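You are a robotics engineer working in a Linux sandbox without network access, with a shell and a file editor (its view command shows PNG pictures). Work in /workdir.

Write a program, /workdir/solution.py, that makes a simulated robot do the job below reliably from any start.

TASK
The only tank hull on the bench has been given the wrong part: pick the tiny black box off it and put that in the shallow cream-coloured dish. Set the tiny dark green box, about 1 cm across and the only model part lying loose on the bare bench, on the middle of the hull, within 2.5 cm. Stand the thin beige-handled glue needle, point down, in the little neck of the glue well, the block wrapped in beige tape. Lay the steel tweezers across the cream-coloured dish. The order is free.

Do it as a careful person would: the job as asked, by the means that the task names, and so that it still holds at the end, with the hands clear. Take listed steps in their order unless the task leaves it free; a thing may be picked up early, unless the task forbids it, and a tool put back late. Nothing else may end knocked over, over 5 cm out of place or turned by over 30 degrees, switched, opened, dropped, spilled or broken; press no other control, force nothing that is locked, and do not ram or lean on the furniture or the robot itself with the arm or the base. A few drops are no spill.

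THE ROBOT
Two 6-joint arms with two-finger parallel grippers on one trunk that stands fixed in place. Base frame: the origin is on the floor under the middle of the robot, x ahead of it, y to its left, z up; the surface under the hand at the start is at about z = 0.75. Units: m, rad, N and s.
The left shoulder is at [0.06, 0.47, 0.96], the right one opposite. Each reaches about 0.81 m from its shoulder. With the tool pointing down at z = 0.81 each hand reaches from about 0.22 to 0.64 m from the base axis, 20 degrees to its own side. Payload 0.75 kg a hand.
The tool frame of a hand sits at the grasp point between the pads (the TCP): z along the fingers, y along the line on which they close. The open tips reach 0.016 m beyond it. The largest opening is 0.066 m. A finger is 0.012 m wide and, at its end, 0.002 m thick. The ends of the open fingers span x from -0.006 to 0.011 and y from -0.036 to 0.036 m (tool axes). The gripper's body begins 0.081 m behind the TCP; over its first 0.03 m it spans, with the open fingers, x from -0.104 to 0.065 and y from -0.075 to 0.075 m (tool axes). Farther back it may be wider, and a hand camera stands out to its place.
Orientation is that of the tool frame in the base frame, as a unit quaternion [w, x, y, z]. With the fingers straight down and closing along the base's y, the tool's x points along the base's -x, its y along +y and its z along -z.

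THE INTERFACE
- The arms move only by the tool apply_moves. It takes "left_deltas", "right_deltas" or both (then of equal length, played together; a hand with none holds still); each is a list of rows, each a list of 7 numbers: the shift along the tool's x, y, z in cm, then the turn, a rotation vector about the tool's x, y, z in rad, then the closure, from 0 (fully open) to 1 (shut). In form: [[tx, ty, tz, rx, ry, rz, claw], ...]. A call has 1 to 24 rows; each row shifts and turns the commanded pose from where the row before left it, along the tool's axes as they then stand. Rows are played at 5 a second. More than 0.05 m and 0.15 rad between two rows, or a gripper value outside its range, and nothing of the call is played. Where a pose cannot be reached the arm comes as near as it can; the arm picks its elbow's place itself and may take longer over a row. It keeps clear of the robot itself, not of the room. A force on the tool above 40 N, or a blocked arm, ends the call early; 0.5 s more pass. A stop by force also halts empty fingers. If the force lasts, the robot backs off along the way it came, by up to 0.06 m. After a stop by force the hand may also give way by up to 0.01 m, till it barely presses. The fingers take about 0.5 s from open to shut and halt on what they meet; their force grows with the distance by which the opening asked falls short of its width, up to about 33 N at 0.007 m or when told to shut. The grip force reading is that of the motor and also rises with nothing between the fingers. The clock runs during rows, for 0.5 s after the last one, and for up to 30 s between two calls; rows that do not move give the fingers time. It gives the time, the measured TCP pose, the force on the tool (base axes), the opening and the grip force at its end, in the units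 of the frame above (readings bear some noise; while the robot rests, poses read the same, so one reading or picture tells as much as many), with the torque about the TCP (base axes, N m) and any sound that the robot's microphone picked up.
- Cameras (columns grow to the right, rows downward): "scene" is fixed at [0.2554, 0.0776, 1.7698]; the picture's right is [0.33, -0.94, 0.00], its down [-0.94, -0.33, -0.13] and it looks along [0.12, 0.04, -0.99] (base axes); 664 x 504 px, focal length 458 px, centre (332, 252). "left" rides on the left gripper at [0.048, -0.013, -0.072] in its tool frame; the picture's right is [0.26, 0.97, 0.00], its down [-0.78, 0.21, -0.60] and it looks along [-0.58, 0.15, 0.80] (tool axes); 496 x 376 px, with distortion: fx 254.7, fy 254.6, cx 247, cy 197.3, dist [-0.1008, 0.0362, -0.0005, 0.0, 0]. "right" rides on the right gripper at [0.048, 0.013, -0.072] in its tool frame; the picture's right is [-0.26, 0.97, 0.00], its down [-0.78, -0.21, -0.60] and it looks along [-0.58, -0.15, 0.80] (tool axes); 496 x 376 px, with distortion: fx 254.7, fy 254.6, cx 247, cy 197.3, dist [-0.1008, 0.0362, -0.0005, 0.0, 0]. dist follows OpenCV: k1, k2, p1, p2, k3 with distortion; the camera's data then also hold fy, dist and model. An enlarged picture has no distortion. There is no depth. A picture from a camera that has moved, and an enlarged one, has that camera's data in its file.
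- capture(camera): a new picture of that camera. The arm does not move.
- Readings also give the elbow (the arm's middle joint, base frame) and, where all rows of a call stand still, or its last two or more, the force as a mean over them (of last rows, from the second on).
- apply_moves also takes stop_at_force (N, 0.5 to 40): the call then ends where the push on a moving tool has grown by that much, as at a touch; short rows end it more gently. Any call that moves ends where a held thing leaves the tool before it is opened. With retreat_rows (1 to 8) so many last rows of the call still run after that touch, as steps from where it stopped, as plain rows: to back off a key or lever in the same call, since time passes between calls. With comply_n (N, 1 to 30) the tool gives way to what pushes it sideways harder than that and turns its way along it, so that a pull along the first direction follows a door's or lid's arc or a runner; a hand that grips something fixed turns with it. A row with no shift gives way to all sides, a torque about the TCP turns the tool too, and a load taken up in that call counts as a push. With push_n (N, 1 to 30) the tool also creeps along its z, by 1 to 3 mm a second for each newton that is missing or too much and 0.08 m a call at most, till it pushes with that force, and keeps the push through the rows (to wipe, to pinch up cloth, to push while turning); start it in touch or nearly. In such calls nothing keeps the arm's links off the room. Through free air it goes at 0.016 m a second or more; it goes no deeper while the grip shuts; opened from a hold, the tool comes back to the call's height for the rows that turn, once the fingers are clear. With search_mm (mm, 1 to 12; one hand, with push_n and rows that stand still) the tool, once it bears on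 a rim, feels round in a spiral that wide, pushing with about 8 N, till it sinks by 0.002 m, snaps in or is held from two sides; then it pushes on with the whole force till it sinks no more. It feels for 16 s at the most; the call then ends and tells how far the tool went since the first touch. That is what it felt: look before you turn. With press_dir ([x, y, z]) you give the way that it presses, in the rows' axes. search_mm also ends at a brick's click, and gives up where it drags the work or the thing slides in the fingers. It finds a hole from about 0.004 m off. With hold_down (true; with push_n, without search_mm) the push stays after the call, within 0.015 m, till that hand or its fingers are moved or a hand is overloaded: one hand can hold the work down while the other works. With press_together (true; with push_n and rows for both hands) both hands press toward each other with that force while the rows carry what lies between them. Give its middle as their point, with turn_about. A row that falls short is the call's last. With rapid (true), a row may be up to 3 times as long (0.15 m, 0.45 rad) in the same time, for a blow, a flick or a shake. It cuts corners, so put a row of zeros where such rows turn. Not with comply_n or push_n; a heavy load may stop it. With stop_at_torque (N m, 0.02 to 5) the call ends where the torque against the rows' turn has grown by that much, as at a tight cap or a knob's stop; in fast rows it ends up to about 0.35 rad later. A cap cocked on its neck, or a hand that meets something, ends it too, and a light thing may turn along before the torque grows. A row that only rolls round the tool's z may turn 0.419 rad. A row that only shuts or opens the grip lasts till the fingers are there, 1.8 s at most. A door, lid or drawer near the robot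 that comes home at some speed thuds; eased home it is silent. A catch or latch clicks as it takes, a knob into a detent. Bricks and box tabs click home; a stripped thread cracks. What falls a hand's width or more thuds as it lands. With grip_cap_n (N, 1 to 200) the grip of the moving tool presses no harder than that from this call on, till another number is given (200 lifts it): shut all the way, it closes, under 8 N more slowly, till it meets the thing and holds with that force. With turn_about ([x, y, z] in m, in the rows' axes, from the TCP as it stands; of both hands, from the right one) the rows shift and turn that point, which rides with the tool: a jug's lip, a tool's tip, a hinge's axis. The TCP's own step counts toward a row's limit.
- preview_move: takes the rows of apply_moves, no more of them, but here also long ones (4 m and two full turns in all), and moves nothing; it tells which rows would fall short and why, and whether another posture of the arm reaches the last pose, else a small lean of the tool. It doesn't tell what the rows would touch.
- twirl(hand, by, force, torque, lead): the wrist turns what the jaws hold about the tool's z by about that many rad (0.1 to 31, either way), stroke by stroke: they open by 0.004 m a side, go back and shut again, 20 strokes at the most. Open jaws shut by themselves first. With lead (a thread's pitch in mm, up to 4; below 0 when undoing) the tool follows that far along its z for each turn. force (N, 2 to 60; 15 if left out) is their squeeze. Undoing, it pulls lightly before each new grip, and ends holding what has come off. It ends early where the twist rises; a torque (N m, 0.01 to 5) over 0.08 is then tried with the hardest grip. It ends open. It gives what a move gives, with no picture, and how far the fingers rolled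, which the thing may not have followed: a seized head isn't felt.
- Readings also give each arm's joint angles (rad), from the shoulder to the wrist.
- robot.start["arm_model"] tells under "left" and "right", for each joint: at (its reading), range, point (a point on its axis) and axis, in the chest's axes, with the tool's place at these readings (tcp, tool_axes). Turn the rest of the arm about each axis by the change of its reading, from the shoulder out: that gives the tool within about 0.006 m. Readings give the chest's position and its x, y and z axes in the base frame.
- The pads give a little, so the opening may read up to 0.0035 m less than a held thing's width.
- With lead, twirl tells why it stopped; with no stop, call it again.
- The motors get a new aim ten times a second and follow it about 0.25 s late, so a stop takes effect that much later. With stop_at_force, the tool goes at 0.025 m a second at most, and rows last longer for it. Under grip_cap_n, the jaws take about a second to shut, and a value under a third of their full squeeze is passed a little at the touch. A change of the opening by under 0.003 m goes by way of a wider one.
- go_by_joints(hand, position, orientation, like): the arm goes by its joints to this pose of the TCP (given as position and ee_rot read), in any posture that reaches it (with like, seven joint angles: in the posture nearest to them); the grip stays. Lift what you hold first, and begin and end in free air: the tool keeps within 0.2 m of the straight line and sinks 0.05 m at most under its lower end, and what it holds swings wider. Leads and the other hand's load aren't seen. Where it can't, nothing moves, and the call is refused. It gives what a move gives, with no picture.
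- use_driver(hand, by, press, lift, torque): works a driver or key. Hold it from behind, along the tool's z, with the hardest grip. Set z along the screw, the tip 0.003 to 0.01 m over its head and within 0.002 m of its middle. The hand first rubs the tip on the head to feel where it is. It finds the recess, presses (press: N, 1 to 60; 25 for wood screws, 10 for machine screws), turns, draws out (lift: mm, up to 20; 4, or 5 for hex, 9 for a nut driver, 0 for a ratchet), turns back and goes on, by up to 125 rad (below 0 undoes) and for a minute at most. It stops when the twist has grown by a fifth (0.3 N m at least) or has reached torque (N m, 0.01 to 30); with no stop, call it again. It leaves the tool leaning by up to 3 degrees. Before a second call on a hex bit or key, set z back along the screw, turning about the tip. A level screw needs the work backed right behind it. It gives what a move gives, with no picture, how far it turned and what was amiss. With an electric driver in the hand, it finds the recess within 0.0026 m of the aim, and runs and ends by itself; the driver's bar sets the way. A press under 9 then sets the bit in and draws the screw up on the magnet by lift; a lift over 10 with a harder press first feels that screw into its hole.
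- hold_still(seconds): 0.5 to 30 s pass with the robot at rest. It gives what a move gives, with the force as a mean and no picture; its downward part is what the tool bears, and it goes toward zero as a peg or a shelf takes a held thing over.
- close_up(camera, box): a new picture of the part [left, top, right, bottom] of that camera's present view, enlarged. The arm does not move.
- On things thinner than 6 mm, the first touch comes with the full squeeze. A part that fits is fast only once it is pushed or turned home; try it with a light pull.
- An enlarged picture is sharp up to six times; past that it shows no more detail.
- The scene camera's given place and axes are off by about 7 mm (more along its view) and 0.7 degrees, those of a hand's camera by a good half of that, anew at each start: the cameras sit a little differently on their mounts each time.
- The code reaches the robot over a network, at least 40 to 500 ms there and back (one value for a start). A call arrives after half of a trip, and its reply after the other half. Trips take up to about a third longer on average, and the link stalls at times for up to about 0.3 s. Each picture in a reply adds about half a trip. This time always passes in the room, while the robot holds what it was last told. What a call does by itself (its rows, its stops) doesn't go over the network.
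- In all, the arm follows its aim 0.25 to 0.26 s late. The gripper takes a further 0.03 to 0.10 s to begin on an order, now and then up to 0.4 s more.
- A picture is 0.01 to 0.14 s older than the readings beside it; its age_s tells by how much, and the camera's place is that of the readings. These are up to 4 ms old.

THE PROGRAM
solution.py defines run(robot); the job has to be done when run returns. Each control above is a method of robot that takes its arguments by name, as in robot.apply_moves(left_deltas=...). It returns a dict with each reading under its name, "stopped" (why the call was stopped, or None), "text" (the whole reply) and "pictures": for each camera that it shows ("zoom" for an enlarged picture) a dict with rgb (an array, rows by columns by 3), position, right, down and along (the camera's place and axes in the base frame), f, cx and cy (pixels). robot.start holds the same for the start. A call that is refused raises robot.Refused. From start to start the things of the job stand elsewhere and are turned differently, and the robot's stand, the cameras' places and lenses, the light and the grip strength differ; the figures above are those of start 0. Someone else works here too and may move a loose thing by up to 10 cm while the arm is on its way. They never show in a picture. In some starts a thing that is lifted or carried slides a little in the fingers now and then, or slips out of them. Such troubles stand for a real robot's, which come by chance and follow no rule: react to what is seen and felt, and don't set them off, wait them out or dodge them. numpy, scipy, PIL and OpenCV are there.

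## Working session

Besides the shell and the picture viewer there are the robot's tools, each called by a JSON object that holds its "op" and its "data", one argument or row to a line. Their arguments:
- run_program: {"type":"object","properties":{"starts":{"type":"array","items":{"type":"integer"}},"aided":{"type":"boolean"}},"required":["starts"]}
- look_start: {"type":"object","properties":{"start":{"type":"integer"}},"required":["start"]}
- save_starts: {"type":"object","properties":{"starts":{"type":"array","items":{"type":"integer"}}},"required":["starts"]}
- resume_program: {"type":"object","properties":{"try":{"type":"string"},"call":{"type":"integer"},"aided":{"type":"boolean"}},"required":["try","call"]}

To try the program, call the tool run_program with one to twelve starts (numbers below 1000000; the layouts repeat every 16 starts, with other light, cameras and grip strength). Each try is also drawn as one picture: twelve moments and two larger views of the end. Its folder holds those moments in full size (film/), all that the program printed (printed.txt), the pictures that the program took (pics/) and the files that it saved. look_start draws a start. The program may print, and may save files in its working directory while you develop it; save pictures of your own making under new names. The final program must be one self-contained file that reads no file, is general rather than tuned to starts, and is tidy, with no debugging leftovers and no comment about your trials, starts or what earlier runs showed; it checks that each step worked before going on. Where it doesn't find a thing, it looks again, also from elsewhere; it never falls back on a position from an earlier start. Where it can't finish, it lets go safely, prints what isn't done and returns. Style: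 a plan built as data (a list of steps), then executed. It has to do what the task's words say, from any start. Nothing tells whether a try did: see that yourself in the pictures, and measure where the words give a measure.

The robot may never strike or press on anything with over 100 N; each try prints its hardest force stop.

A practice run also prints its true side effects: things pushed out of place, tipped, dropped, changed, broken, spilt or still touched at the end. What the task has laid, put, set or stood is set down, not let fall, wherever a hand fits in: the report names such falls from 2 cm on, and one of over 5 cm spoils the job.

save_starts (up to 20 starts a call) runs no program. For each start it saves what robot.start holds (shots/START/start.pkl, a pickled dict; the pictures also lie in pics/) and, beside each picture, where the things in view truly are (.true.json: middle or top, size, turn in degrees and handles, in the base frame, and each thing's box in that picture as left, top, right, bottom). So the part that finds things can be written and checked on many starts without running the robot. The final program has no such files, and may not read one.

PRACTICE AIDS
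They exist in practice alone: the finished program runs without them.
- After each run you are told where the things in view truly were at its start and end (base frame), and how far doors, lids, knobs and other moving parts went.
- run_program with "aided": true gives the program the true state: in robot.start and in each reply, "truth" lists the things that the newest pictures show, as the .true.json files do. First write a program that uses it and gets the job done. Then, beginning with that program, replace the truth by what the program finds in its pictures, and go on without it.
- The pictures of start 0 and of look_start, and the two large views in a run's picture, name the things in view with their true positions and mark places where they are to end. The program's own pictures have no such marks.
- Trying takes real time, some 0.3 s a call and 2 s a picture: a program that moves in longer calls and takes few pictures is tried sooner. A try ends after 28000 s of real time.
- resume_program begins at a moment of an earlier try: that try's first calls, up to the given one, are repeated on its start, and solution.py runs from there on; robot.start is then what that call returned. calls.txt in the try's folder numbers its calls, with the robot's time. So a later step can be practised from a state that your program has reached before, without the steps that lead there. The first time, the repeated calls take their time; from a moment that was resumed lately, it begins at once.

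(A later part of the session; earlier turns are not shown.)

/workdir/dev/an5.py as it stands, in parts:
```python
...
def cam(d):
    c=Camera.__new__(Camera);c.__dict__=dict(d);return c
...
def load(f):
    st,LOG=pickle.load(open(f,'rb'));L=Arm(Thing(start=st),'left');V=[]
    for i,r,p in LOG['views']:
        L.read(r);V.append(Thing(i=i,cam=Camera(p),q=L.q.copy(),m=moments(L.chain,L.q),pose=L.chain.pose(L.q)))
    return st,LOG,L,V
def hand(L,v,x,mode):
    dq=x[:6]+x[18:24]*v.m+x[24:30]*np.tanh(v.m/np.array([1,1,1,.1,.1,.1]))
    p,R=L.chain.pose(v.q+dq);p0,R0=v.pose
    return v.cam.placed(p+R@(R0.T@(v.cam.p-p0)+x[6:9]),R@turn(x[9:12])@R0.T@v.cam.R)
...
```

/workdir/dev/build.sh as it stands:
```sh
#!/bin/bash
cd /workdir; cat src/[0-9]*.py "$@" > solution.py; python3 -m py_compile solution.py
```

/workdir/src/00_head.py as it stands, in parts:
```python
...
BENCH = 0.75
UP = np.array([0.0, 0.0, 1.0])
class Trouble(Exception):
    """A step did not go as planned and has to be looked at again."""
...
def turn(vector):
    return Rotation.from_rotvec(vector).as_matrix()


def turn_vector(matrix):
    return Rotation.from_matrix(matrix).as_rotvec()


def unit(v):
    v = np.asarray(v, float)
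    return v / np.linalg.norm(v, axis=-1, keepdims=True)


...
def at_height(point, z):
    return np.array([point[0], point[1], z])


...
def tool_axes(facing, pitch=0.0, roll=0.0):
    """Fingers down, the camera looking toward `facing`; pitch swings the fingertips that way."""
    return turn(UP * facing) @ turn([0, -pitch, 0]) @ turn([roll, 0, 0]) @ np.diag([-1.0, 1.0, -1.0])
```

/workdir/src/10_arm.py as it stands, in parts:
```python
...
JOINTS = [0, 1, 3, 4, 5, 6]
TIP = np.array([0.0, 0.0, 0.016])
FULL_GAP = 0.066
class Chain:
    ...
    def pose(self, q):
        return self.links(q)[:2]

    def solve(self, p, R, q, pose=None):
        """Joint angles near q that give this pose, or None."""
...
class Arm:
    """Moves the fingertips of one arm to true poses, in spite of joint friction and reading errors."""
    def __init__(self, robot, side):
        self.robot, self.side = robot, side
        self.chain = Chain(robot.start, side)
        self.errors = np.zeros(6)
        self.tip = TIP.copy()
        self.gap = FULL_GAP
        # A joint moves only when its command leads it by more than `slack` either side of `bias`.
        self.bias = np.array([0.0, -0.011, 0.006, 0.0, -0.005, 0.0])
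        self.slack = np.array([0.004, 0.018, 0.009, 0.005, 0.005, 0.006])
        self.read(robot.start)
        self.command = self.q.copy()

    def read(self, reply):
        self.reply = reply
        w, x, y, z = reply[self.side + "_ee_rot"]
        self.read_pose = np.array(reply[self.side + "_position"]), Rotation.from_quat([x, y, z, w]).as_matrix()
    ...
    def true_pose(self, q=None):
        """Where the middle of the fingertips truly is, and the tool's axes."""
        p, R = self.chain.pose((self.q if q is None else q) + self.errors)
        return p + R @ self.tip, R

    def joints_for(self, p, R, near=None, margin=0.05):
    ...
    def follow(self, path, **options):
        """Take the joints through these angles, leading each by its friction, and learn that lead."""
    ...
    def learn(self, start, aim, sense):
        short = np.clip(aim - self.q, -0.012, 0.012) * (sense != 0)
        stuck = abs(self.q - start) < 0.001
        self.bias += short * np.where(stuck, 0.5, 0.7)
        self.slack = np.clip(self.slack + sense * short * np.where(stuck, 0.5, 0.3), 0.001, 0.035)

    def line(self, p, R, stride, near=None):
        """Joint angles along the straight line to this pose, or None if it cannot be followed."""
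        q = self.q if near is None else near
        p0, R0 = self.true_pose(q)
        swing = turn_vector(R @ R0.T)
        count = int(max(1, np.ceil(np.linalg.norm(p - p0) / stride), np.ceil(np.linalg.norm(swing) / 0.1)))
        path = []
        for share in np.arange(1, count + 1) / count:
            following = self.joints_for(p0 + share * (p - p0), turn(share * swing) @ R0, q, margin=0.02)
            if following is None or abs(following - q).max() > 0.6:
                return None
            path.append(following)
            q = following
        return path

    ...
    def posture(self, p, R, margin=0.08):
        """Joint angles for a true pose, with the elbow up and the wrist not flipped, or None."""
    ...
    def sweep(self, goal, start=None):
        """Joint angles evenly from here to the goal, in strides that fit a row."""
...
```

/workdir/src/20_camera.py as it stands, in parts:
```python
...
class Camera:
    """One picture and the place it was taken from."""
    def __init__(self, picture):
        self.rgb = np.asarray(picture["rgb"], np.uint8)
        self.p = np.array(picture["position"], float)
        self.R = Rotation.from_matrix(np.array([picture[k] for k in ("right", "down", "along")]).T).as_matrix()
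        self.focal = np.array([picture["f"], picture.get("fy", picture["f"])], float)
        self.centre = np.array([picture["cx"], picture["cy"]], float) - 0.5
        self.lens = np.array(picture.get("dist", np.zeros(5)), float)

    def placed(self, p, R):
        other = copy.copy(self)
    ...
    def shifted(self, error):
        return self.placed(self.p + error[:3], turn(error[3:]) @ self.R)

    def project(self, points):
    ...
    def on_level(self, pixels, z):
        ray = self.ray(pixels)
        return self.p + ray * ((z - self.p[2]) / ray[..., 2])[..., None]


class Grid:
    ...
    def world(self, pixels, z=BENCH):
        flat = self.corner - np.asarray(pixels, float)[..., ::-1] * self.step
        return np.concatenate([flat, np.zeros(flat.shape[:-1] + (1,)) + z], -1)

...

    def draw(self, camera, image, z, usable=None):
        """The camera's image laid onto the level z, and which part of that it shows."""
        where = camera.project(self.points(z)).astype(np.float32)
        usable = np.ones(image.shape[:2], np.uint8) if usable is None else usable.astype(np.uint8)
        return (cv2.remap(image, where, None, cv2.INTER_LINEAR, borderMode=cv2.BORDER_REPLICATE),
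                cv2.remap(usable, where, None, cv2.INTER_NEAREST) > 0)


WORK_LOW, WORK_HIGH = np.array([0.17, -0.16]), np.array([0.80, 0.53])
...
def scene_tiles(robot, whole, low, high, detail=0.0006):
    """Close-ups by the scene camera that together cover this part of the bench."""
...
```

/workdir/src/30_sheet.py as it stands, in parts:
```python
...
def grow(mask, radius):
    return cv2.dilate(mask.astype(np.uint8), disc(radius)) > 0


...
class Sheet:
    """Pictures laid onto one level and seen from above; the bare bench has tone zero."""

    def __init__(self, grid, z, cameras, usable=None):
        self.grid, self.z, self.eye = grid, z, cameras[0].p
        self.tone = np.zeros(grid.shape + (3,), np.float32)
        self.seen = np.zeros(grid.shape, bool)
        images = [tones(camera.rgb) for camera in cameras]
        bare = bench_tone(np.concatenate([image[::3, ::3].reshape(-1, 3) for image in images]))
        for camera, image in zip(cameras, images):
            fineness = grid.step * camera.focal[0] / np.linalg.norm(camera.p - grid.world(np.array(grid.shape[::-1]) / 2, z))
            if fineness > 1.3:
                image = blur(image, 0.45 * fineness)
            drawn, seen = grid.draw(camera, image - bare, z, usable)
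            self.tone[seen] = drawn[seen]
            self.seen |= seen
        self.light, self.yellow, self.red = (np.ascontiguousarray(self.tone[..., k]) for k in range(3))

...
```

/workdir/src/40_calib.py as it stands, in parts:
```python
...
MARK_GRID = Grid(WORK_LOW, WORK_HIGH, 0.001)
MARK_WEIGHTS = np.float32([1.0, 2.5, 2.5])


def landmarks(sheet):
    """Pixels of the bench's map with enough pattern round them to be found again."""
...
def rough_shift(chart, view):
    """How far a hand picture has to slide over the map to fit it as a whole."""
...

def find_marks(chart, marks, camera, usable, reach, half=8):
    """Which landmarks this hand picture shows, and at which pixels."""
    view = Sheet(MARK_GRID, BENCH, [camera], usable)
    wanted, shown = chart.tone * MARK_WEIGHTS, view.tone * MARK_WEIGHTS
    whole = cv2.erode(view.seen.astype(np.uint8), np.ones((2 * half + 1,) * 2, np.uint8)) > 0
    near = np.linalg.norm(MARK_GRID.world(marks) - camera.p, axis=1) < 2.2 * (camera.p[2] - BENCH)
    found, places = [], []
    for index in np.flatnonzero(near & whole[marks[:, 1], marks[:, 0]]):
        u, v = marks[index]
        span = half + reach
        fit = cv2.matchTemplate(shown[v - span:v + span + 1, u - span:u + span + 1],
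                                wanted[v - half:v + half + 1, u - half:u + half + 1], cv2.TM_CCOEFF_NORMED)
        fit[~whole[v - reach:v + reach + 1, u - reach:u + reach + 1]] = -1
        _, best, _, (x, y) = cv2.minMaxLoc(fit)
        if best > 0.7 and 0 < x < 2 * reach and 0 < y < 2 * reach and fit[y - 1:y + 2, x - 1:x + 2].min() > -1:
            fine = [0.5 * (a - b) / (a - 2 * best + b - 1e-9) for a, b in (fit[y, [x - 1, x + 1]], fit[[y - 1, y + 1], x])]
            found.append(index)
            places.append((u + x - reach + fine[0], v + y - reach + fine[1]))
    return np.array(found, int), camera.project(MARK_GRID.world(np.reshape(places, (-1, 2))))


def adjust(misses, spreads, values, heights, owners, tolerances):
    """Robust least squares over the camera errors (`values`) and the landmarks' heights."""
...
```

```bash
cd /workdir; export OMP_NUM_THREADS=1 OPENBLAS_NUM_THREADS=1; (python3 dev/an5.py runs/006_start0/log.pkl runs/006_start2/log.pkl > v/a.txt &  python3 dev/an5.py runs/006_start6/log.pkl runs/006_start12/log.pkl > v/b.txt; wait); cat v/a.txt v/b.txt
```

```text
runs/006_start0/log.pkl 9 193 round1 916 655 7
off 879 623 0.57 dq [ 0.89 -0.02  0.07 -1.91 -1.16  1.57] cam [-1.09 -5.18  1.24] [0.3  0.12 0.02] sc [ -3.65   4.14 -13.85] [ 0.66 -0.46  0.2 ] sag [-0.  0.  0. -0. -0.] play [ 0. -0. -0.]
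sag 879 625 0.55 dq [ 0.97 -0.12 -0.33 -1.9  -1.18  1.56] cam [-1.14 -5.05  1.47] [0.32 0.11 0.01] sc [ -2.87   4.42 -14.32] [ 0.65 -0.37  0.12] sag [  0.08   2.28   2.17  -2.31 -16.95] play [-0. -0. -0.]
both 879 624 0.53 dq [ 0.96 -0.13 -0.17 -1.91 -1.16  1.53] cam [-1.12 -5.01  1.62] [0.33 0.09 0.  ] sc [ -2.73   4.15 -14.69] [ 0.68 -0.37  0.12] sag [0.11 1.58 3.96 1.11 0.5 ] play [-0.22 -0.7  -1.96]
[30, 42, 90, 67, 62, 65, 77, 67, 97, 32, 3, 0, 60, 12, 54, 66, 55] [-0.16 -0.03  0.    1.98 11.6 ] 16
green err [ 2.62 -1.37]
runs/006_start2/log.pkl 4 200 round1 939 572 9
off 962 632 0.66 dq [-0.25  0.05 -0.4   0.94 -3.94 -1.94] cam [-0.29  0.64 -0.5 ] [-0.17 -0.18  0.06] sc [10.11 -9.35 16.04] [0.61 0.03 0.28] sag [-0. -0.  0. -0. -0.] play [ 0. -0. -0.]
sag 962 645 0.63 dq [-0.32 -0.15 -1.06  0.93 -3.88 -1.92] cam [-0.5   0.85  1.1 ] [-0.14 -0.24  0.06] sc [ 8.73 -9.08 14.09] [ 0.69 -0.01  0.36] sag [-0.05  3.9   7.94 -1.56  7.86] play [0. 0. 0.]
both 962 646 0.62 dq [-0.32 -0.17 -1.18  0.93 -3.89 -1.92] cam [-0.53  0.84  1.12] [-0.14 -0.24  0.05] sc [ 8.66 -9.06 14.05] [ 0.69 -0.01  0.36] sag [-0.05  4.53  6.88 -3.62  0.05] play [0.21 0.39 1.09]
[37, 3, 74, 74, 49, 67, 92, 104, 99, 34, 0, 0, 66, 9, 89, 84, 81] [-0.16 -0.02  0.    2.68 10.77] 17
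runs/006_start6/log.pkl 6 218 round1 1003 635 8
off 1016 637 0.61 dq [-0.05 -0.29  0.56  0.96  0.3  -1.54] cam [-0.75  3.4   1.11] [-0.32 -0.31  0.04] sc [-7.24  6.64  9.03] [-0.37  0.21  0.49] sag [ 0. -0. -0. -0. -0.] play [-0. -0. -0.]
sag 1016 631 0.6 dq [-0.06 -0.37  0.99  0.99  0.21 -1.58] cam [-0.52  3.42  0.09] [-0.33 -0.31  0.05] sc [-6.83  6.88  8.98] [-0.36  0.26  0.46] sag [ 0.42 -1.58 -3.39 -3.09 -8.85] play [ 0. -0. -0.]
both 1016 633 0.6 dq [-0.06 -0.36  1.03  0.99  0.2  -1.57] cam [-0.52  3.44  0.08] [-0.33 -0.31  0.05] sc [-6.91  6.96  8.94] [-0.37  0.25  0.46] sag [ 0.4  -1.75 -4.28 -2.66 -1.69] play [ 0.17 -0.11 -0.72]
[36, 38, 97, 73, 57, 69, 86, 72, 86, 53, 0, 1, 77, 56, 62, 79, 74] [-0.22 -0.02  0.    0.15  8.14] 17
green err [-6.84 -1.49]
runs/006_start12/log.pkl 9 220 round1 959 646 9
off 955 660 0.54 dq [ 0.97  0.34 -0.62 -2.93 -0.25 -0.03] cam [ 1.88  2.61 -2.14] [-0.07 -0.18  0.08] sc [ 2.08  4.33 -6.5 ] [ 0.24 -0.49 -0.69] sag [-0.  0.  0.  0.  0.] play [0. 0. 0.]
sag 955 675 0.53 dq [ 0.99 -0.09 -1.58 -2.94 -0.21  0.03] cam [ 1.38  2.76 -0.12] [-0.05 -0.21  0.1 ] sc [  0.8    5.93 -10.12] [ 0.24 -0.51 -0.68] sag [ 0.31  5.47  7.9   1.95 25.97] play [-0. -0.  0.]
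both 955 673 0.51 dq [ 0.95 -0.01 -1.38 -2.95 -0.15 -0.05] cam [ 1.44  2.74 -0.21] [-0.05 -0.22  0.05] sc [ 0.78  5.66 -9.85] [ 0.27 -0.53 -0.65] sag [ 0.26  4.14 13.95  5.9  -1.34] play [-1.12 -0.76  2.66]
[31, 30, 85, 73, 53, 78, 89, 77, 76, 32, 2, 3, 77, 48, 59, 79, 63] [-0.17 -0.02  0.    0.12  8.08] 17
```

```bash
cd /workdir; export OMP_NUM_THREADS=1 OPENBLAS_NUM_THREADS=1; cat > dev/an6.py <<'E'
import sys;sys.path.insert(0,'/workdir/dev')
from an5 import *
out=[]
for s in (0,2,6,12):
    f=f'runs/006_start{s}/log.pkl'
    st,LOG,L,V=load(f);x=pickle.load(open(f.replace('log','fit'),'rb'))[0]
    ims=[np.array(p['rgb']) for r,p in LOG['tips']]
    r,p=LOG['tips'][0];L.read(r);v=Thing(cam=Camera(p),q=L.q.copy(),m=np.zeros(6),pose=L.chain.pose(L.q))
    x=x.copy();x[18:]=0
    c=hand(L,v,x,0);P,R=L.chain.pose(v.q+x[:6])
    im=(255*(np.max(ims,0)/255.)**0.5).astype(np.uint8)[...,::-1].copy()
    im=cv2.resize(im,None,fx=2,fy=2,interpolation=cv2.INTER_CUBIC)
    for y in(-.033,.033):
        for xx in(-.005,0,.005):
            for z in (.016,.006):
                u=c.project(P+R@[xx,y,z])*2+.5;cv2.circle(im,tuple(int(round(k)) for k in u),3,(0,0,255) if z>.01 else (0,255,0),-1)
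    print(s,im.shape,r['left_finger_gap'])
    out.append(im[50:450])
cv2.imwrite('v/t.png',np.vstack(out))
E
python3 dev/an6.py
```

```text
0 (750, 992, 3) 0.0659
2 (750, 992, 3) 0.0658
6 (750, 992, 3) 0.066
12 (750, 992, 3) 0.0658
```

View /workdir/v/t.png

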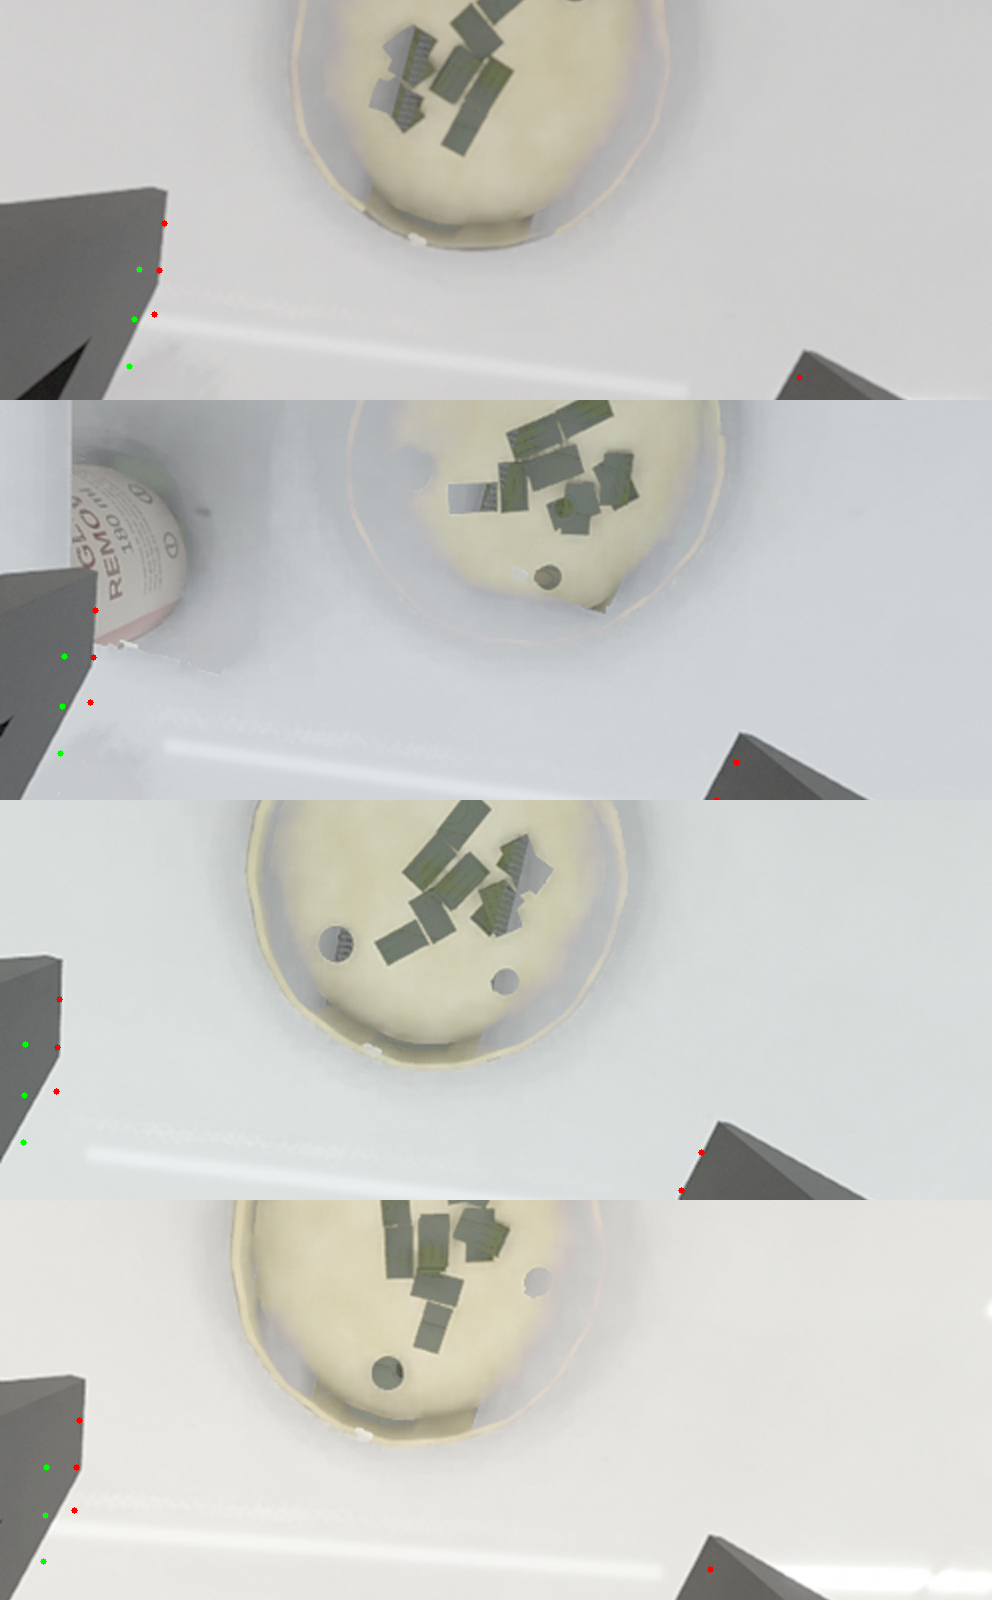

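```bash
cd /workdir; export OMP_NUM_THREADS=1 OPENBLAS_NUM_THREADS=1; cat > dev/an7.py <<'E'
import sys;sys.path.insert(0,'/workdir/dev')
from an5 import *
np.set_printoptions(precision=4)
out=[]
for s in (0,2,6,12):
    f=f'runs/006_start{s}/log.pkl'
    st,LOG,L,V=load(f);x=pickle.load(open(f.replace('log','fit'),'rb'))[0];x[18:]=0
    loc=np.array([np.r_[v.pose[1].T@(v.cam.p-v.pose[0]),turn_vector(v.pose[1].T@v.cam.R)] for v in V])
    print(loc.mean(0),loc.std(0),abs(loc-loc.mean(0)).max(0))
    if s==0: print({k:v for k,v in LOG['views'][0][2].items() if k!='rgb'}, LOG['views'][0][1]['text'])
    for v in V:
        if v.i in(3,10,11): out.append(v.cam.rgb[...,::-1])
cv2.imwrite('v/t.png',np.vstack([np.hstack(out[i:i+3]) for i in range(0,9,3)]))
E
python3 dev/an7.py
```

```text
[ 0.0483 -0.0127 -0.0716 -0.5443 -0.4193  1.2645] [0.0004 0.0004 0.0002 0.0016 0.0012 0.0008] [0.0006 0.0008 0.0004 0.0036 0.0021 0.0017]
{'position': array([0.4256, 0.2597, 1.011 ]), 'right': array([-0.2576,  0.9663, -0.0004]), 'down': array([0.7721, 0.2062, 0.6011]), 'along': array([ 0.5809,  0.1544, -0.7992]), 'f': 254.7, 'cx': 247.0, 'cy': 197.3, 'fy': 254.6, 'dist': array([-0.1008,  0.0362, -0.0005,  0.    ,  0.    ]), 'model': 'radial', 'age_s': 0.033} t: 15.1
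left_position: [0.4737, 0.2732, 0.9398]
left_ee_rot: [0.003, -0.001, 1.0, 0.001]
left_force: [-15.0, 8.6, -2.2]
left_wrist_torque: [0.04, 0.3, 0.05]
left_finger_gap: 0.0659
left_grasp_force: 0.1
left_joint angles: [0.445, 0.384, 0.0, 1.445, -0.003, 1.311, 0.447]
left_elbow: [0.211, 0.4002, 1.2153]
right_position: [0.2951, -0.5011, 1.0151]
right_ee_rot: [0.007, 0.003, 1.0, 0.014]
right_force: [6.9, -0.7, 0.6]
right_wrist_torque: [-0.03, 0.15, -0.04]
right_finger_gap: 0.0659
right_grasp_force: 0.0
right_joint angles: [-0.157, -0.396, 0.0, 2.119, 0.03, 1.412, -0.157]
right_elbow: [0.001, -0.4609, 1.2589]
left joints allow a turn about the tool's z of: [3.491, -2.618]
chest position: [-0.0002, 0.0, 0.96]
chest axes: [[1.0, 0.0, 0.0], [0.0, 1.0, 0.0], [0.0, 0.0, 1.0]]
[ 0.0482 -0.0129 -0.0716 -0.5432 -0.4197  1.2645] [0.0004 0.0003 0.0002 0.0015 0.0013 0.001 ] [0.001  0.0008 0.0006 0.0028 0.0026 0.0022]
[ 0.0487 -0.0129 -0.0715 -0.5444 -0.4191  1.2639] [0.0006 0.0004 0.0004 0.001  0.0012 0.0008] [0.0012 0.0006 0.0009 0.0018 0.0033 0.0012]
[ 0.0485 -0.0127 -0.0717 -0.5432 -0.4183  1.2641] [0.0005 0.0004 0.0002 0.0014 0.0012 0.0011] [0.0008 0.0007 0.0004 0.0027 0.0027 0.0023]
```

View /workdir/v/t.png

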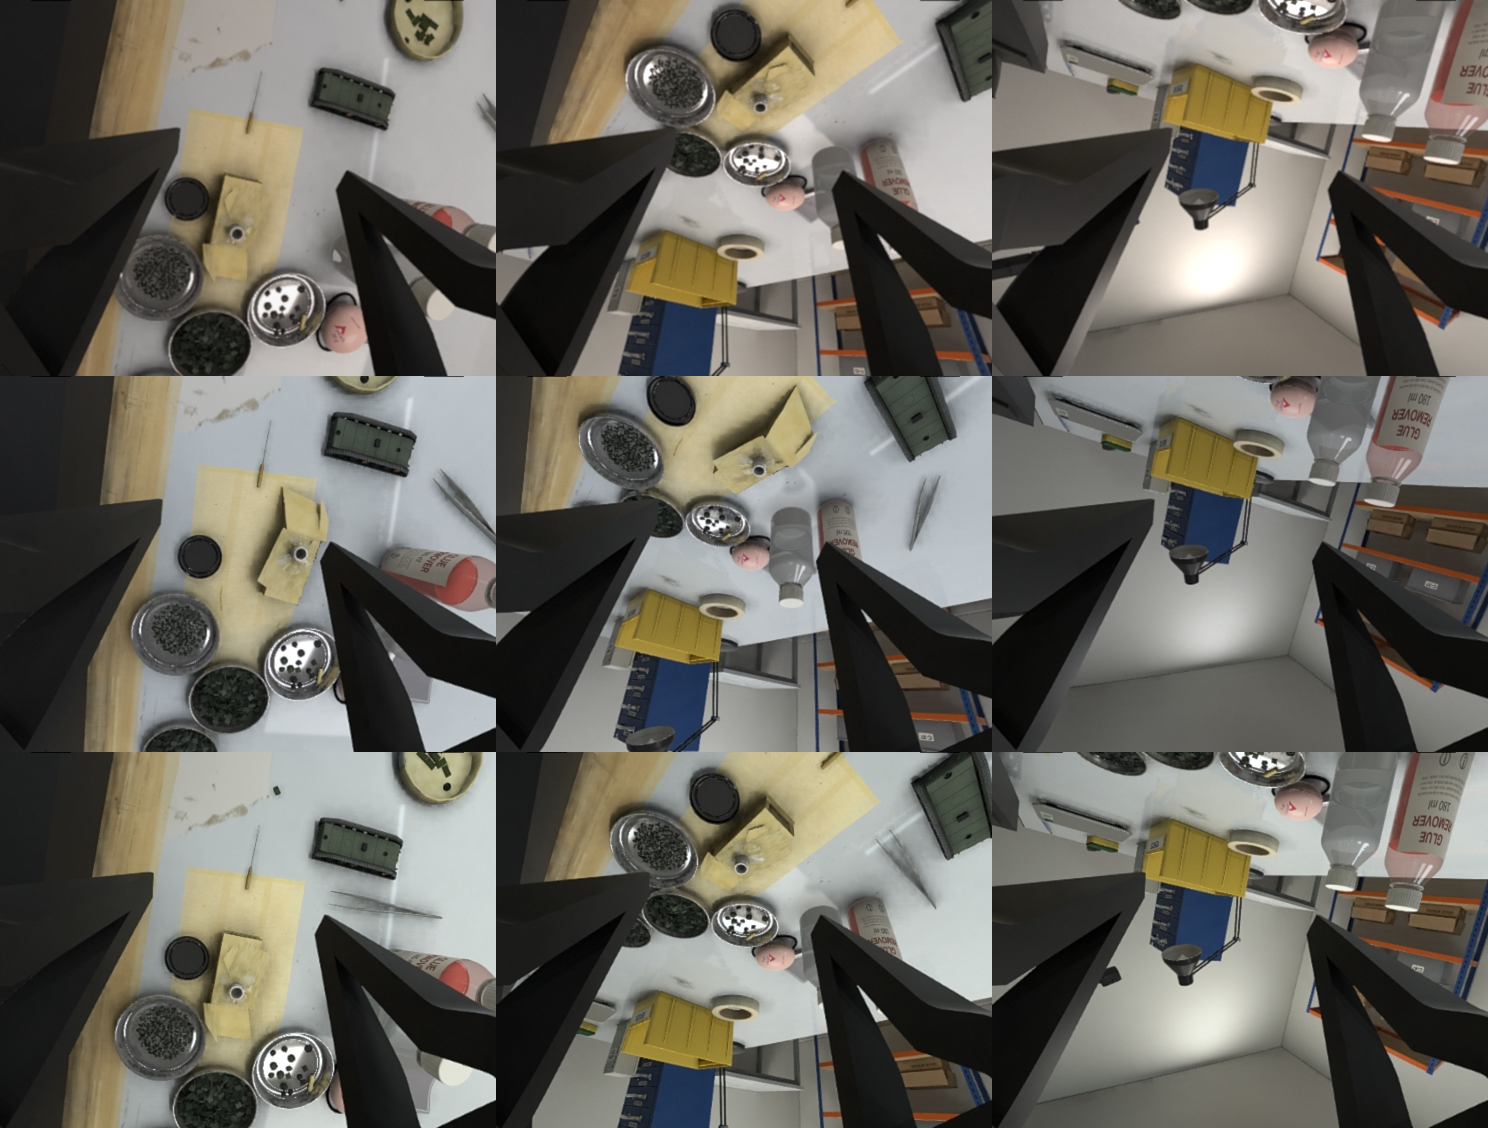

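```bash
cd /workdir; python3 - <<'E'
import re
s=open('src/10_arm.py').read()
s=s.replace('TIP = np.array([0.0, 0.0, 0.016])','TIP = np.array([0.004, 0.0, 0.016])')
s=s.replace('''        self.errors = np.zeros(6)
        self.tip = TIP.copy()
''','''        self.errors = np.zeros(12)  # six joint offsets, then the shift and turn of the camera on its mount
''')
s=s.replace('''        self.command = self.q.copy()

''','''        self.command = self.q.copy()
        camera, (p, R) = Camera(robot.start["pictures"][side]), self.read_pose
        self.mount = R.T @ (camera.p - p), R.T @ camera.R

''',1)
s=s.replace('''        p, R = self.chain.pose((self.q if q is None else q) + self.errors)
        return p + R @ self.tip, R
''','''        p, R = self.chain.pose((self.q if q is None else q) + self.errors[:6])
        return p + R @ TIP, R

    def true_camera(self, camera, errors=None):
        errors = self.errors if errors is None else errors
        p, R = self.chain.pose(camera.q + errors[:6])
        return camera.placed(p + R @ (self.mount[0] + errors[6:9]), R @ turn(errors[9:]) @ self.mount[1])

    def look(self, box=None):
        """A picture by the hand's camera, or a close-up of a part, with the fingers masked out."""
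        if box is None:
            camera = Camera(self.robot.capture(camera=self.side)["pictures"][self.side])
        else:
            camera = Camera(self.robot.close_up(camera=self.side, box=box)["pictures"]["zoom"])
        R = camera.R @ self.mount[1].T
        q = self.chain.solve(camera.p - R @ self.mount[0], R, self.q)
        if box is None and q is not None and abs(q - self.q).max() < 0.02:
            self.q = q
        camera.q = self.q
        camera = self.true_camera(camera)
        p, R = self.true_pose()
        hidden = np.zeros(camera.rgb.shape[:2], np.uint8)
        for finger in finger_corners(self.opening, spare=0.001):
            outline = camera.project(p + between(finger[:-4]) @ R.T)
            cv2.fillConvexPoly(hidden, cv2.convexHull(np.clip(outline, -3000, 3000).astype(np.int32)), 1)
        camera.usable = ~grow(hidden, 2)
        return camera
''')
open('src/10_arm.py','w').write(s)
s=open('src/20_camera.py').read()
s=s.replace('''        self.lens = np.array(picture.get("dist", np.zeros(5)), float)
''','''        self.lens = np.array(picture.get("dist", np.zeros(5)), float)
        self.usable = np.ones(self.rgb.shape[:2], bool)
''')
s=s.replace('''    def draw(self, camera, image, z, usable=None):''','''    def draw(self, camera, image, z):''')
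s=s.replace('''        usable = np.ones(image.shape[:2], np.uint8) if usable is None else usable.astype(np.uint8)
''','')
s=s.replace("cv2.remap(usable, where","cv2.remap(camera.usable.astype(np.uint8), where")
open('src/20_camera.py','w').write(s)
s=open('src/30_sheet.py').read()
s=s.replace("cameras, usable=None):","cameras):").replace("image - bare, z, usable)","image - bare, z)")
open('src/30_sheet.py','w').write(s)
s=open('src/40_calib.py').read()
s=s.replace("camera, usable, reach","camera, reach").replace("[camera], usable)","[camera])")
s+='''def calibrate(arm, whole, tiles, views):
    """Set the arm's errors so that its views agree with the map; returns the scene camera's error."""
    def fit(values, sightings, tolerances):
        def misses(trial, heights):
            points = whole.shifted(trial[12:]).on_level(pixels, BENCH + heights)
            return np.concatenate([arm.true_camera(view, trial[:12]).project(points[found]) - places
                                   for view, (found, places) in zip(views, sightings)])

        owners = np.concatenate([found for found, _ in sightings])
        values, heights = adjust(misses, ERROR_SPREADS, values, np.zeros(len(marks)), owners, tolerances)
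        return values, int((np.linalg.norm(misses(values, heights), axis=1) < 1.5).sum())

    values, agreeing = np.zeros(len(ERROR_SPREADS)), 0
    for rough in (True, False):
        chart = Sheet(MARK_GRID, BENCH, [tile.shifted(values[12:]) for tile in tiles])
        marks = landmarks(chart)
        pixels = whole.shifted(values[12:]).project(MARK_GRID.world(marks))
        placed = [arm.true_camera(view, values[:12]) for view in views]
        if rough:
            placed = [view.placed(view.p + rough_shift(chart, Sheet(MARK_GRID, BENCH, [view])), view.R) for view in placed]
        sightings = [find_marks(chart, marks, view, 14 if rough else 8) for view in placed]
        values, agreeing = fit(values, sightings, [40, 20, 10, 5, 3, 2, 1.5] if rough else [5, 3, 2, 1.5, 1, 1, 1])
    arm.errors = values[:12]
    return values[12:], agreeing


'''
s=s.replace('''MARK_WEIGHTS = np.float32([1.0, 2.5, 2.5])
''','''MARK_WEIGHTS = np.float32([1.0, 2.5, 2.5])
# Likely sizes of the errors: the joints, the hand camera's place and turn, the scene camera's place and turn.
ERROR_SPREADS = np.r_[[0.02] * 3, [0.04] * 3, [0.004] * 3, [0.007] * 3, 0.007, 0.007, 0.012, [0.01] * 3]
''')
open('src/40_calib.py','w').write(s)
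E
cat > src/15_room.py <<'E'
# ---------------------------------------------------------------- the hand's shape, and room to move it

# Cross-sections of a finger in tool axes: z, lowest x, highest x, thickness.
FINGER = [(0.016, -0.001, 0.009, 0.002), (0.006, -0.006, 0.012, 0.006), (-0.035, -0.023, 0.025, 0.022),
          (-0.055, -0.029, 0.031, 0.032), (-0.078, -0.029, 0.031, 0.040)]
# Opposite corners of the rail, camera, motor, bracket and wrist, in tool axes.
BODY = [((-0.022, -0.078, -0.108), (0.033, 0.078, -0.078)), ((0.030, -0.036, -0.105), (0.066, 0.012, -0.068)),
        ((-0.045, -0.035, -0.140), (0.030, 0.035, -0.088)), ((-0.118, -0.028, -0.150), (-0.045, 0.028, -0.088)),
        ((-0.040, -0.040, -0.250), (0.040, 0.040, -0.140))]


def finger_corners(gap, spare=0.0):
    """The corners of each finger's cross-sections, measured from the middle of the fingertips."""
    return [np.array([(x, side * (gap / 2 + y), z + spare) for z, low, high, thickness in FINGER
                      for x in (low - spare, high + spare) for y in (-spare, thickness + spare)]) - TIP
            for side in (-1, 1)]


def between(corners):
    """Points along the edges that join successive cross-sections."""
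    return np.linspace(corners[:-4], corners[4:], 5).reshape(-1, 3)


def finger_points(gap):
    corners = [between(finger).reshape(-1, 4, 3) for finger in finger_corners(gap)]
    return np.concatenate([np.linspace(c[:, :2], c[:, 2:], 4).reshape(-1, 3) for c in corners])


def box_points(low, high):
    steps = [np.linspace(a, b, int((b - a) / 0.02) + 2) for a, b in zip(low, high)]
    points = np.array(list(itertools.product(*steps)))
    return points[(np.isclose(points, low) | np.isclose(points, high)).any(1)] - TIP


BODY_POINTS = np.concatenate([box_points(*box) for box in BODY])


def block(centre, radius, top, along=np.zeros(3)):
    """An upright obstacle: all within `radius` of the line centre +- along, up to the height `top`."""
    return Thing(centre=np.array(centre[:2]), along=np.array(along[:2]), radius=radius, top=top)


def clearance(points, blocks):
    """The least distance from these points to any block; below zero inside one."""
    least = 1.0
    for b in blocks:
        offset = points[:, :2] - b.centre
        share = np.clip(offset @ b.along / (b.along @ b.along + 1e-12), -1, 1)
        side, over = np.linalg.norm(offset - share[:, None] * b.along, axis=1) - b.radius, points[:, 2] - b.top
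        least = min(least, np.where((side > 0) & (over > 0), np.hypot(side, over), np.maximum(side, over)).min())
    return least


FLOOR = block((0, 0), 9.0, BENCH)


def travel(arm, p, R, blocks, load=np.zeros((0, 3)), margin=0.015):
    """Take the hand and its load to a pose by the lowest of a few routes that is clear."""
    shape = np.concatenate([BODY_POINTS, finger_points(max(arm.gap, arm.opening)), load])

    def room(q):
        here, axes = arm.true_pose(q)
        return clearance(here + shape @ axes.T, blocks + [FLOOR])

    goal = arm.posture(p, R)
    if goal is None:
        raise Trouble(f"the {arm.side} arm cannot reach {np.round(p, 3)}")
    ends = [(arm.true_pose(), arm.q), ((p, R), goal)]
    best, most = None, -1.0
    for level in [0.0, 0.82, 0.86, 0.90, 0.93, 0.96, 1.0, 1.05]:
        ramps = [[q] + (arm.line(at_height(at, level), axes, 0.02, q, partly=True) if level > at[2] else [])
                 for (at, axes), q in ends]
        across = arm.sweep(ramps[1][-1], ramps[0][-1])
        path = ramps[0][1:] + across + ramps[1][-2::-1]
        spare = min(room(q) for q in path) - min(margin, 0.8 * room(arm.q), 0.8 * room(goal))
        if spare > most:
            best, most = path, spare
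        if spare >= 0:
            break
    if most < -0.6 * margin:
        raise Trouble(f"there is no clear way to {np.round(p, 3)}")
    arm.learn(*arm.follow(best + [goal]))


E
python3 - <<'E'
s=open('/workdir/src/10_arm.py').read()
s=s.replace('''    def line(self, p, R, stride, near=None):
        """Joint angles along the straight line to this pose, or None if it cannot be followed."""''','''    def line(self, p, R, stride, near=None, partly=False):
        """Joint angles along the straight line to this pose; None, or the first part, if that fails."""''')
s=s.replace('''abs(following - q).max() > 0.6:
                return None''','''abs(following - q).max() > 0.6:
                return path if partly else None''')
open('/workdir/src/10_arm.py','w').write(s)
E
cat > dev/x3.py <<'E'
import pickle,time
TOUR=[((0.46,0.27),0,0,0),((0.38,0.15),-20,-25,15),((0.32,0.13),-90,-30,0),((0.32,0.13),-60,-10,-15),((0.43,0.17),-90,0,0),((0.38,0.15),-150,-10,0),
      ((0.38,0.15),45,-10,10),((0.38,0.15),90,-20,0),((0.32,0.13),0,-30,0),((0.36,0.10),-30,25,0),((0.35,0.12),-75,25,0),((0.50,0.20),-100,0,-25)]
def view_pose(point,distance,R,slant=0.25):
    sight=R@unit([-slant,0.1,0.95])
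    return point-distance*sight-R@[0.044,-0.013,-0.088]
def slim(c):
    d=dict(c.__dict__);d['rgb']=np.clip(d['rgb'],0,400).astype(np.float16) if d['rgb'].dtype!=np.uint8 else d['rgb'];return d
def run(robot):
    L,R=Arm(robot,'left'),Arm(robot,'right');LOG={}
    CEIL=[block((0,0),9,0.89)]
    travel(R,np.array([0.3,-0.5,1.0]),tool_axes(0),CEIL)
    travel(L,np.array([0.2,0.72,0.98]),tool_axes(1.06),CEIL)
    rep=robot.capture(camera='scene');whole=Camera(rep['pictures']['scene'])
    LOG['truth']=rep['truth']+robot.start['truth']
    tiles=scene_tiles(robot,whole,WORK_LOW,WORK_HIGH)
    LOG['whole']=slim(whole);LOG['tiles']=[slim(t) for t in tiles]
    views=[]
    for i,(X,f,p,r) in enumerate(TOUR):
        Rr=tool_axes(*np.radians([f,p,r]));X=at_height(X,BENCH)
        tip=min((view_pose(X,d,Rr,0.25 if p<20 else 0.1) for d in np.arange(.2,.5,.005)),key=lambda t:abs(t[2]-0.925))
        try: travel(L,tip,Rr,CEIL)
        except Trouble as e: print(i,e);continue
        views.append(L.look())
    t=time.process_time()
    err,n=calibrate(L,whole,tiles,views);print('cal',n,round(time.process_time()-t),np.degrees(L.errors[:6]).round(1))
    LOG['views']=[slim(v) for v in views];LOG['errors']=L.errors;LOG['scene']=err;LOG['near']=[]
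    T={}
    for t in robot.capture(camera='scene')['truth']+LOG['truth']:
        if 'centre' in t:T.setdefault(t['name'] if t['name']!='stowage box' else 'green' if t['centre'][2]<.758 else 'black',t)
    C={k:np.array(t['centre']) for k,t in T.items()}
    blocks=[block(C[k],.035,.89) for k in('glue bottle','glue remover bottle')]+[block(C['taped glue well'],.06,.79),block((0,0),9,.77)]
    for k,dist,fs,pitch in[('black',.125,[-90,90],0),('green',.125,[0,-60],0),('taped flap dish',.19,[0,-60],0),('steel tweezers',.21,[T['steel tweezers']['yaw']%180-90,0,30,60],0),('glue needle',.15,[-90],-30),('taped glue well',.15,[-90,-60],-15)]:
        done=False
        for pp in(pitch,pitch+15,pitch+30):
          for f in fs:
            Rr=tool_axes(*np.radians([f,pp,0]));tip=view_pose(C[k]+(.02*UP if 'well' in k else 0),dist,Rr)
            if done or clearance(tip+np.r_[BODY_POINTS,finger_points(.066)]@Rr.T,blocks)<.012:continue
            try: travel(L,tip,Rr,blocks)
            except Trouble as e: continue
            c=L.look();u=c.project(C[k]+(.02*UP if 'well' in k else 0));w=np.array([62,47]) if k in('black','green','taped glue well') else np.array([124,94])
            u=np.clip(u,w,(496,376)-w).astype(int)
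            z=L.look([int(a) for a in(*(u-w),*(u+w))]);LOG['near'].append((k,slim(c),slim(z),robot.capture(camera='scene')['truth']));done=True
        if not done:print('no view',k)
    travel(L,np.array([0.3,0.3,1.0]),tool_axes(0),blocks)
    pickle.dump((robot.start,LOG),open('log.pkl','wb'))
E
dev/build.sh dev/x3.py
```

```text
(no output)
```

{"op": "run_program", "data": {
  "starts": [0,5],
  "aided": true
}}

```text
start 0: the program ran to its end; ended at 84 s after 60 calls; force stops 0; side effects: none; picture: runs/007_start0/film.png
truly, at the start (base frame, m): glue needle middle [0.32, 0.136, 0.752], turned 0.0 degrees; taped glue well middle [0.327, 0.0, 0.769], turned -90.0 degrees; stowage box middle [0.43, 0.17, 0.765], turned -90.0 degrees; dish flaps top [0.495, 0.288, 0.751], turned 132.0 degrees; stowage box middle [0.388, 0.277, 0.751], turned -45.0 degrees; glue-stained reject hull middle [0.43, 0.17, 0.759], turned 0.0 degrees; steel tweezers middle [0.668, 0.197, 0.754], turned 152.0 degrees; taped flap dish middle [0.495, 0.288, 0.756], turned 132.0 degrees; lid middle [0.474, -0.002, 0.868], turned 70.0 degrees; lid middle [0.5, 0.05, 0.878], turned -134.0 degrees; glue bottle middle [0.474, -0.002, 0.811], turned 70.0 degrees; glue remover bottle middle [0.5, 0.05, 0.816], turned -134.0 degrees; hatch cover middle [0.383, -0.066, 0.752], turned -90.0 degrees; hatch cover middle [0.395, -0.06, 0.752], turned -50.0 degrees; black dipping cap middle [0.274, 0.023, 0.754], turned -90.0 degrees; hatch cover middle [0.404, -0.069, 0.755], turned -20.0 degrees
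truly, at the end (base frame, m): taped glue well middle [0.327, 0.0, 0.769], turned -90.0 degrees; dish flaps top [0.495, 0.288, 0.751], turned 132.0 degrees; glue-stained reject hull middle [0.43, 0.17, 0.759], turned 0.0 degrees; steel tweezers middle [0.668, 0.197, 0.754], turned 152.0 degrees; taped flap dish middle [0.495, 0.288, 0.756], turned 132.0 degrees; counting scale middle [0.31, -0.68, 0.759], turned -87.0 degrees; lid middle [0.5, 0.05, 0.878], turned -134.0 degrees; reject bin middle [0.555, -0.47, 0.813], turned -90.0 degrees; counting scale tare button middle [0.227, -0.739, 0.769], slid to -0.0 (shut 0.0, open 0.002); lid middle [0.474, -0.002, 0.868], turned 70.0 degrees; glue remover bottle middle [0.5, 0.05, 0.816], turned -134.0 degrees; black dipping cap middle [0.274, 0.023, 0.754], turned -90.0 degrees; hatch dish middle [0.286, -0.221, 0.757], turned -90.0 degrees; glue bottle middle [0.474, -0.002, 0.811], turned 70.0 degrees; masking tape middle [0.605, -0.32, 0.762], turned -90.0 degrees; hook dish middle [0.261, -0.063, 0.757], turned -90.0 degrees
truly, parts that move: dial turns from 0 (shut) to 355 (open) degrees: 0 at the start, 0 to 0 on the way, 0 at the end; tweezer arm turns from 0 (shut) to 6 (open) degrees: -0 at the start, -0 to -0 on the way, -0 at the end; counting scale tare button slides from 0 (shut) to 2 (open) mm: -0 at the start, -0 to -0 on the way, -0 at the end
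1 the left arm cannot reach [0.404 0.072 0.926]
11 the left arm cannot reach [0.568 0.217 0.925]
cal 462 7 [ 0.7 -0.   0.1 -1.8 -1.1  1.5]

start 5: the program ran to its end; ended at 87 s after 56 calls; force stops 0; side effects: none; picture: runs/007_start5/film.png
truly, at the start (base frame, m): glue needle middle [0.32, 0.136, 0.752], turned 0.0 degrees; taped glue well middle [0.327, 0.0, 0.769], turned -90.0 degrees; stowage box middle [0.43, 0.17, 0.765], turned -90.0 degrees; dish flaps top [0.557, 0.276, 0.751], turned 151.0 degrees; stowage box middle [0.288, 0.228, 0.751], turned 104.0 degrees; glue-stained reject hull middle [0.43, 0.17, 0.759], turned 0.0 degrees; steel tweezers middle [0.443, 0.113, 0.754], turned 175.0 degrees; taped flap dish middle [0.557, 0.276, 0.756], turned 151.0 degrees; lid middle [0.474, -0.002, 0.868], turned 70.0 degrees; black dipping cap middle [0.274, 0.023, 0.754], turned -90.0 degrees; lid middle [0.5, 0.05, 0.878], turned -134.0 degrees; hook dish middle [0.261, -0.063, 0.757], turned -90.0 degrees; hatch cover middle [0.383, -0.066, 0.752], turned -90.0 degrees; glue bottle middle [0.474, -0.002, 0.811], turned 70.0 degrees; hatch cover middle [0.395, -0.06, 0.752], turned -50.0 degrees; hatch cover middle [0.387, -0.082, 0.755], turned 110.0 degrees
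truly, at the end (base frame, m): glue needle middle [0.32, 0.136, 0.752], turned 0.0 degrees; taped glue well middle [0.327, 0.0, 0.769], turned -90.0 degrees; dish flaps top [0.557, 0.276, 0.751], turned 151.0 degrees; glue-stained reject hull middle [0.43, 0.17, 0.759], turned 0.0 degrees; steel tweezers middle [0.443, 0.113, 0.754], turned 175.0 degrees; taped flap dish middle [0.557, 0.276, 0.756], turned 151.0 degrees; counting scale middle [0.31, -0.68, 0.759], turned -87.0 degrees; lid middle [0.5, 0.05, 0.878], turned -134.0 degrees; reject bin middle [0.555, -0.47, 0.813], turned -90.0 degrees; counting scale tare button middle [0.227, -0.739, 0.769], slid to -0.0 (shut 0.0, open 0.002); tweezer arm middle [0.442, 0.105, 0.754], turned to -0.0 degrees (shut 0.0, open 6.0); mud flap middle [0.54, 0.271, 0.752], turned -15.0 degrees; mud flap middle [0.551, 0.271, 0.752], turned 77.0 degrees; mud flap middle [0.559, 0.281, 0.752], turned 4.0 degrees; mud flap middle [0.562, 0.273, 0.754], turned -178.0 degrees; lid middle [0.474, -0.002, 0.868], turned 70.0 degrees
truly, parts that move: tweezer arm turns from 0 (shut) to 6 (open) degrees: -0 at the start, -0 to -0 on the way, -0 at the end; counting scale tare button slides from 0 (shut) to 2 (open) mm: -0 at the start, -0 to -0 on the way, -0 at the end
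1 the left arm cannot reach [0.404 0.072 0.926]
11 the left arm cannot reach [0.568 0.217 0.925]
cal 476 7 [-0.2 -0.1  0.1 -0.5 -0.5 -0.6]
```

```bash
cd /workdir; export OMP_NUM_THREADS=1 OPENBLAS_NUM_THREADS=1; cat > dev/fake.py <<'E'
import pickle,sys,numpy as np
sys.path.insert(0,'/workdir')
from solution import *
st=pickle.load(open('/workdir/shots/0/start.pkl','rb'))
L=Arm(Thing(start=st),'left')
print(L.chain.limits)
for i,(X,f,p,r) in enumerate(TOUR+[((.36,.2),-20,-15,15),((.36,.2),-20,-15,-15),((.46,.22),-100,0,25),((.46,.22),-100,0,-25),((.42,.22),-45,0,-25),((.42,.22),-45,0,25)]):
    Rr=tool_axes(*np.radians([f,p,r]));X=at_height(X,BENCH)
    tip=min((view_pose(X,d,Rr,0.25 if p<20 else 0.1) for d in np.arange(.2,.5,.005)),key=lambda t:abs(t[2]-0.925))
    q=L.posture(tip,Rr);print(i,X,f,p,r,tip.round(2),None if q is None else q.round(2))
E
python3 dev/fake.py; python3 - <<'E'
import pickle,cv2,numpy as np
st,LOG=pickle.load(open('/workdir/runs/007_start5/log.pkl','rb'))
ims=[]
for k,c,z,t in LOG['near']:
    for d in(c,z):
        i=d['rgb'][...,::-1].copy();e=cv2.Canny(d['usable'].astype(np.uint8)*255,50,100)>0;i[e]=(0,0,255);ims.append(cv2.resize(i,(496,376)))
while len(ims)%4:ims.append(ims[0]*0)
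cv2.imwrite('/workdir/v/t.png',np.vstack([np.hstack(ims[i:i+4]) for i in range(0,len(ims),4)]))
E
```

```text
[[-3.05433  3.05433]
 [-1.81514  1.22173]
 [ 0.03491  3.10669]
 [-3.05433  3.05433]
 [-1.8326   2.19911]
 [-3.05433  3.05433]]
0 [0.46 0.27 0.75] 0 0 0 [0.43 0.26 0.93] [0.52 0.31 1.55 0.   1.28 0.52]
1 [0.38 0.15 0.75] -20 -25 15 [0.4  0.07 0.93] None
2 [0.32 0.13 0.75] -90 -30 0 [0.3  0.06 0.93] [ 1.13  0.92  0.59 -0.25  2.09 -0.51]
3 [0.32 0.13 0.75] -60 -10 -15 [0.35 0.14 0.93] [ 0.75  0.51  1.28  0.2   1.6  -0.29]
4 [0.43 0.17 0.75] -90 0 0 [0.42 0.2  0.93] [ 0.66  0.36  1.47 -0.    1.31 -0.91]
5 [0.38 0.15 0.75] -150 -10 0 [0.37 0.16 0.92] [ 0.88  0.29  1.6  -0.18  1.23 -1.68]
6 [0.38 0.15 0.75] 45 -10 10 [0.42 0.12 0.92] [0.7  0.7  0.94 0.16 1.69 1.47]
7 [0.38 0.15 0.75] 90 -20 0 [0.39 0.19 0.92] [0.55 0.2  1.77 0.35 1.01 1.96]
8 [0.32 0.13 0.75] 0 -30 0 [0.39 0.11 0.93] [0.68 0.86 0.71 0.35 1.97 0.75]
9 [0.36 0.1  0.75] -30 25 0 [0.3  0.12 0.92] [ 1.09  0.07  1.97 -0.33  0.76  0.77]
10 [0.35 0.12 0.75] -75 25 0 [0.32 0.18 0.92] [ 0.72 -0.03  2.09  0.35  0.74 -0.81]
11 [0.5  0.2  0.75] -100 0 -25 [0.57 0.22 0.93] None
12 [0.36 0.2  0.75] -20 -15 15 [0.36 0.13 0.93] [ 0.89  0.64  1.05 -0.1   1.8   0.5 ]
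13 [0.36 0.2  0.75] -20 -15 -15 [0.39 0.22 0.93] [0.49 0.4  1.47 0.3  1.5  0.12]
14 [0.46 0.22 0.75] -100 0 25 [0.37 0.27 0.92] [ 0.72 -0.12  2.19 -0.34  0.72 -0.81]
15 [0.46 0.22 0.75] -100 0 -25 [0.53 0.24 0.93] None
16 [0.42 0.22 0.75] -45 0 -25 [0.45 0.29 0.93] [ 0.27  0.44  1.42  0.38  1.52 -0.59]
17 [0.42 0.22 0.75] -45 0 25 [0.33 0.17 0.92] [ 1.06  0.28  1.67 -0.43  1.34  0.41]
```

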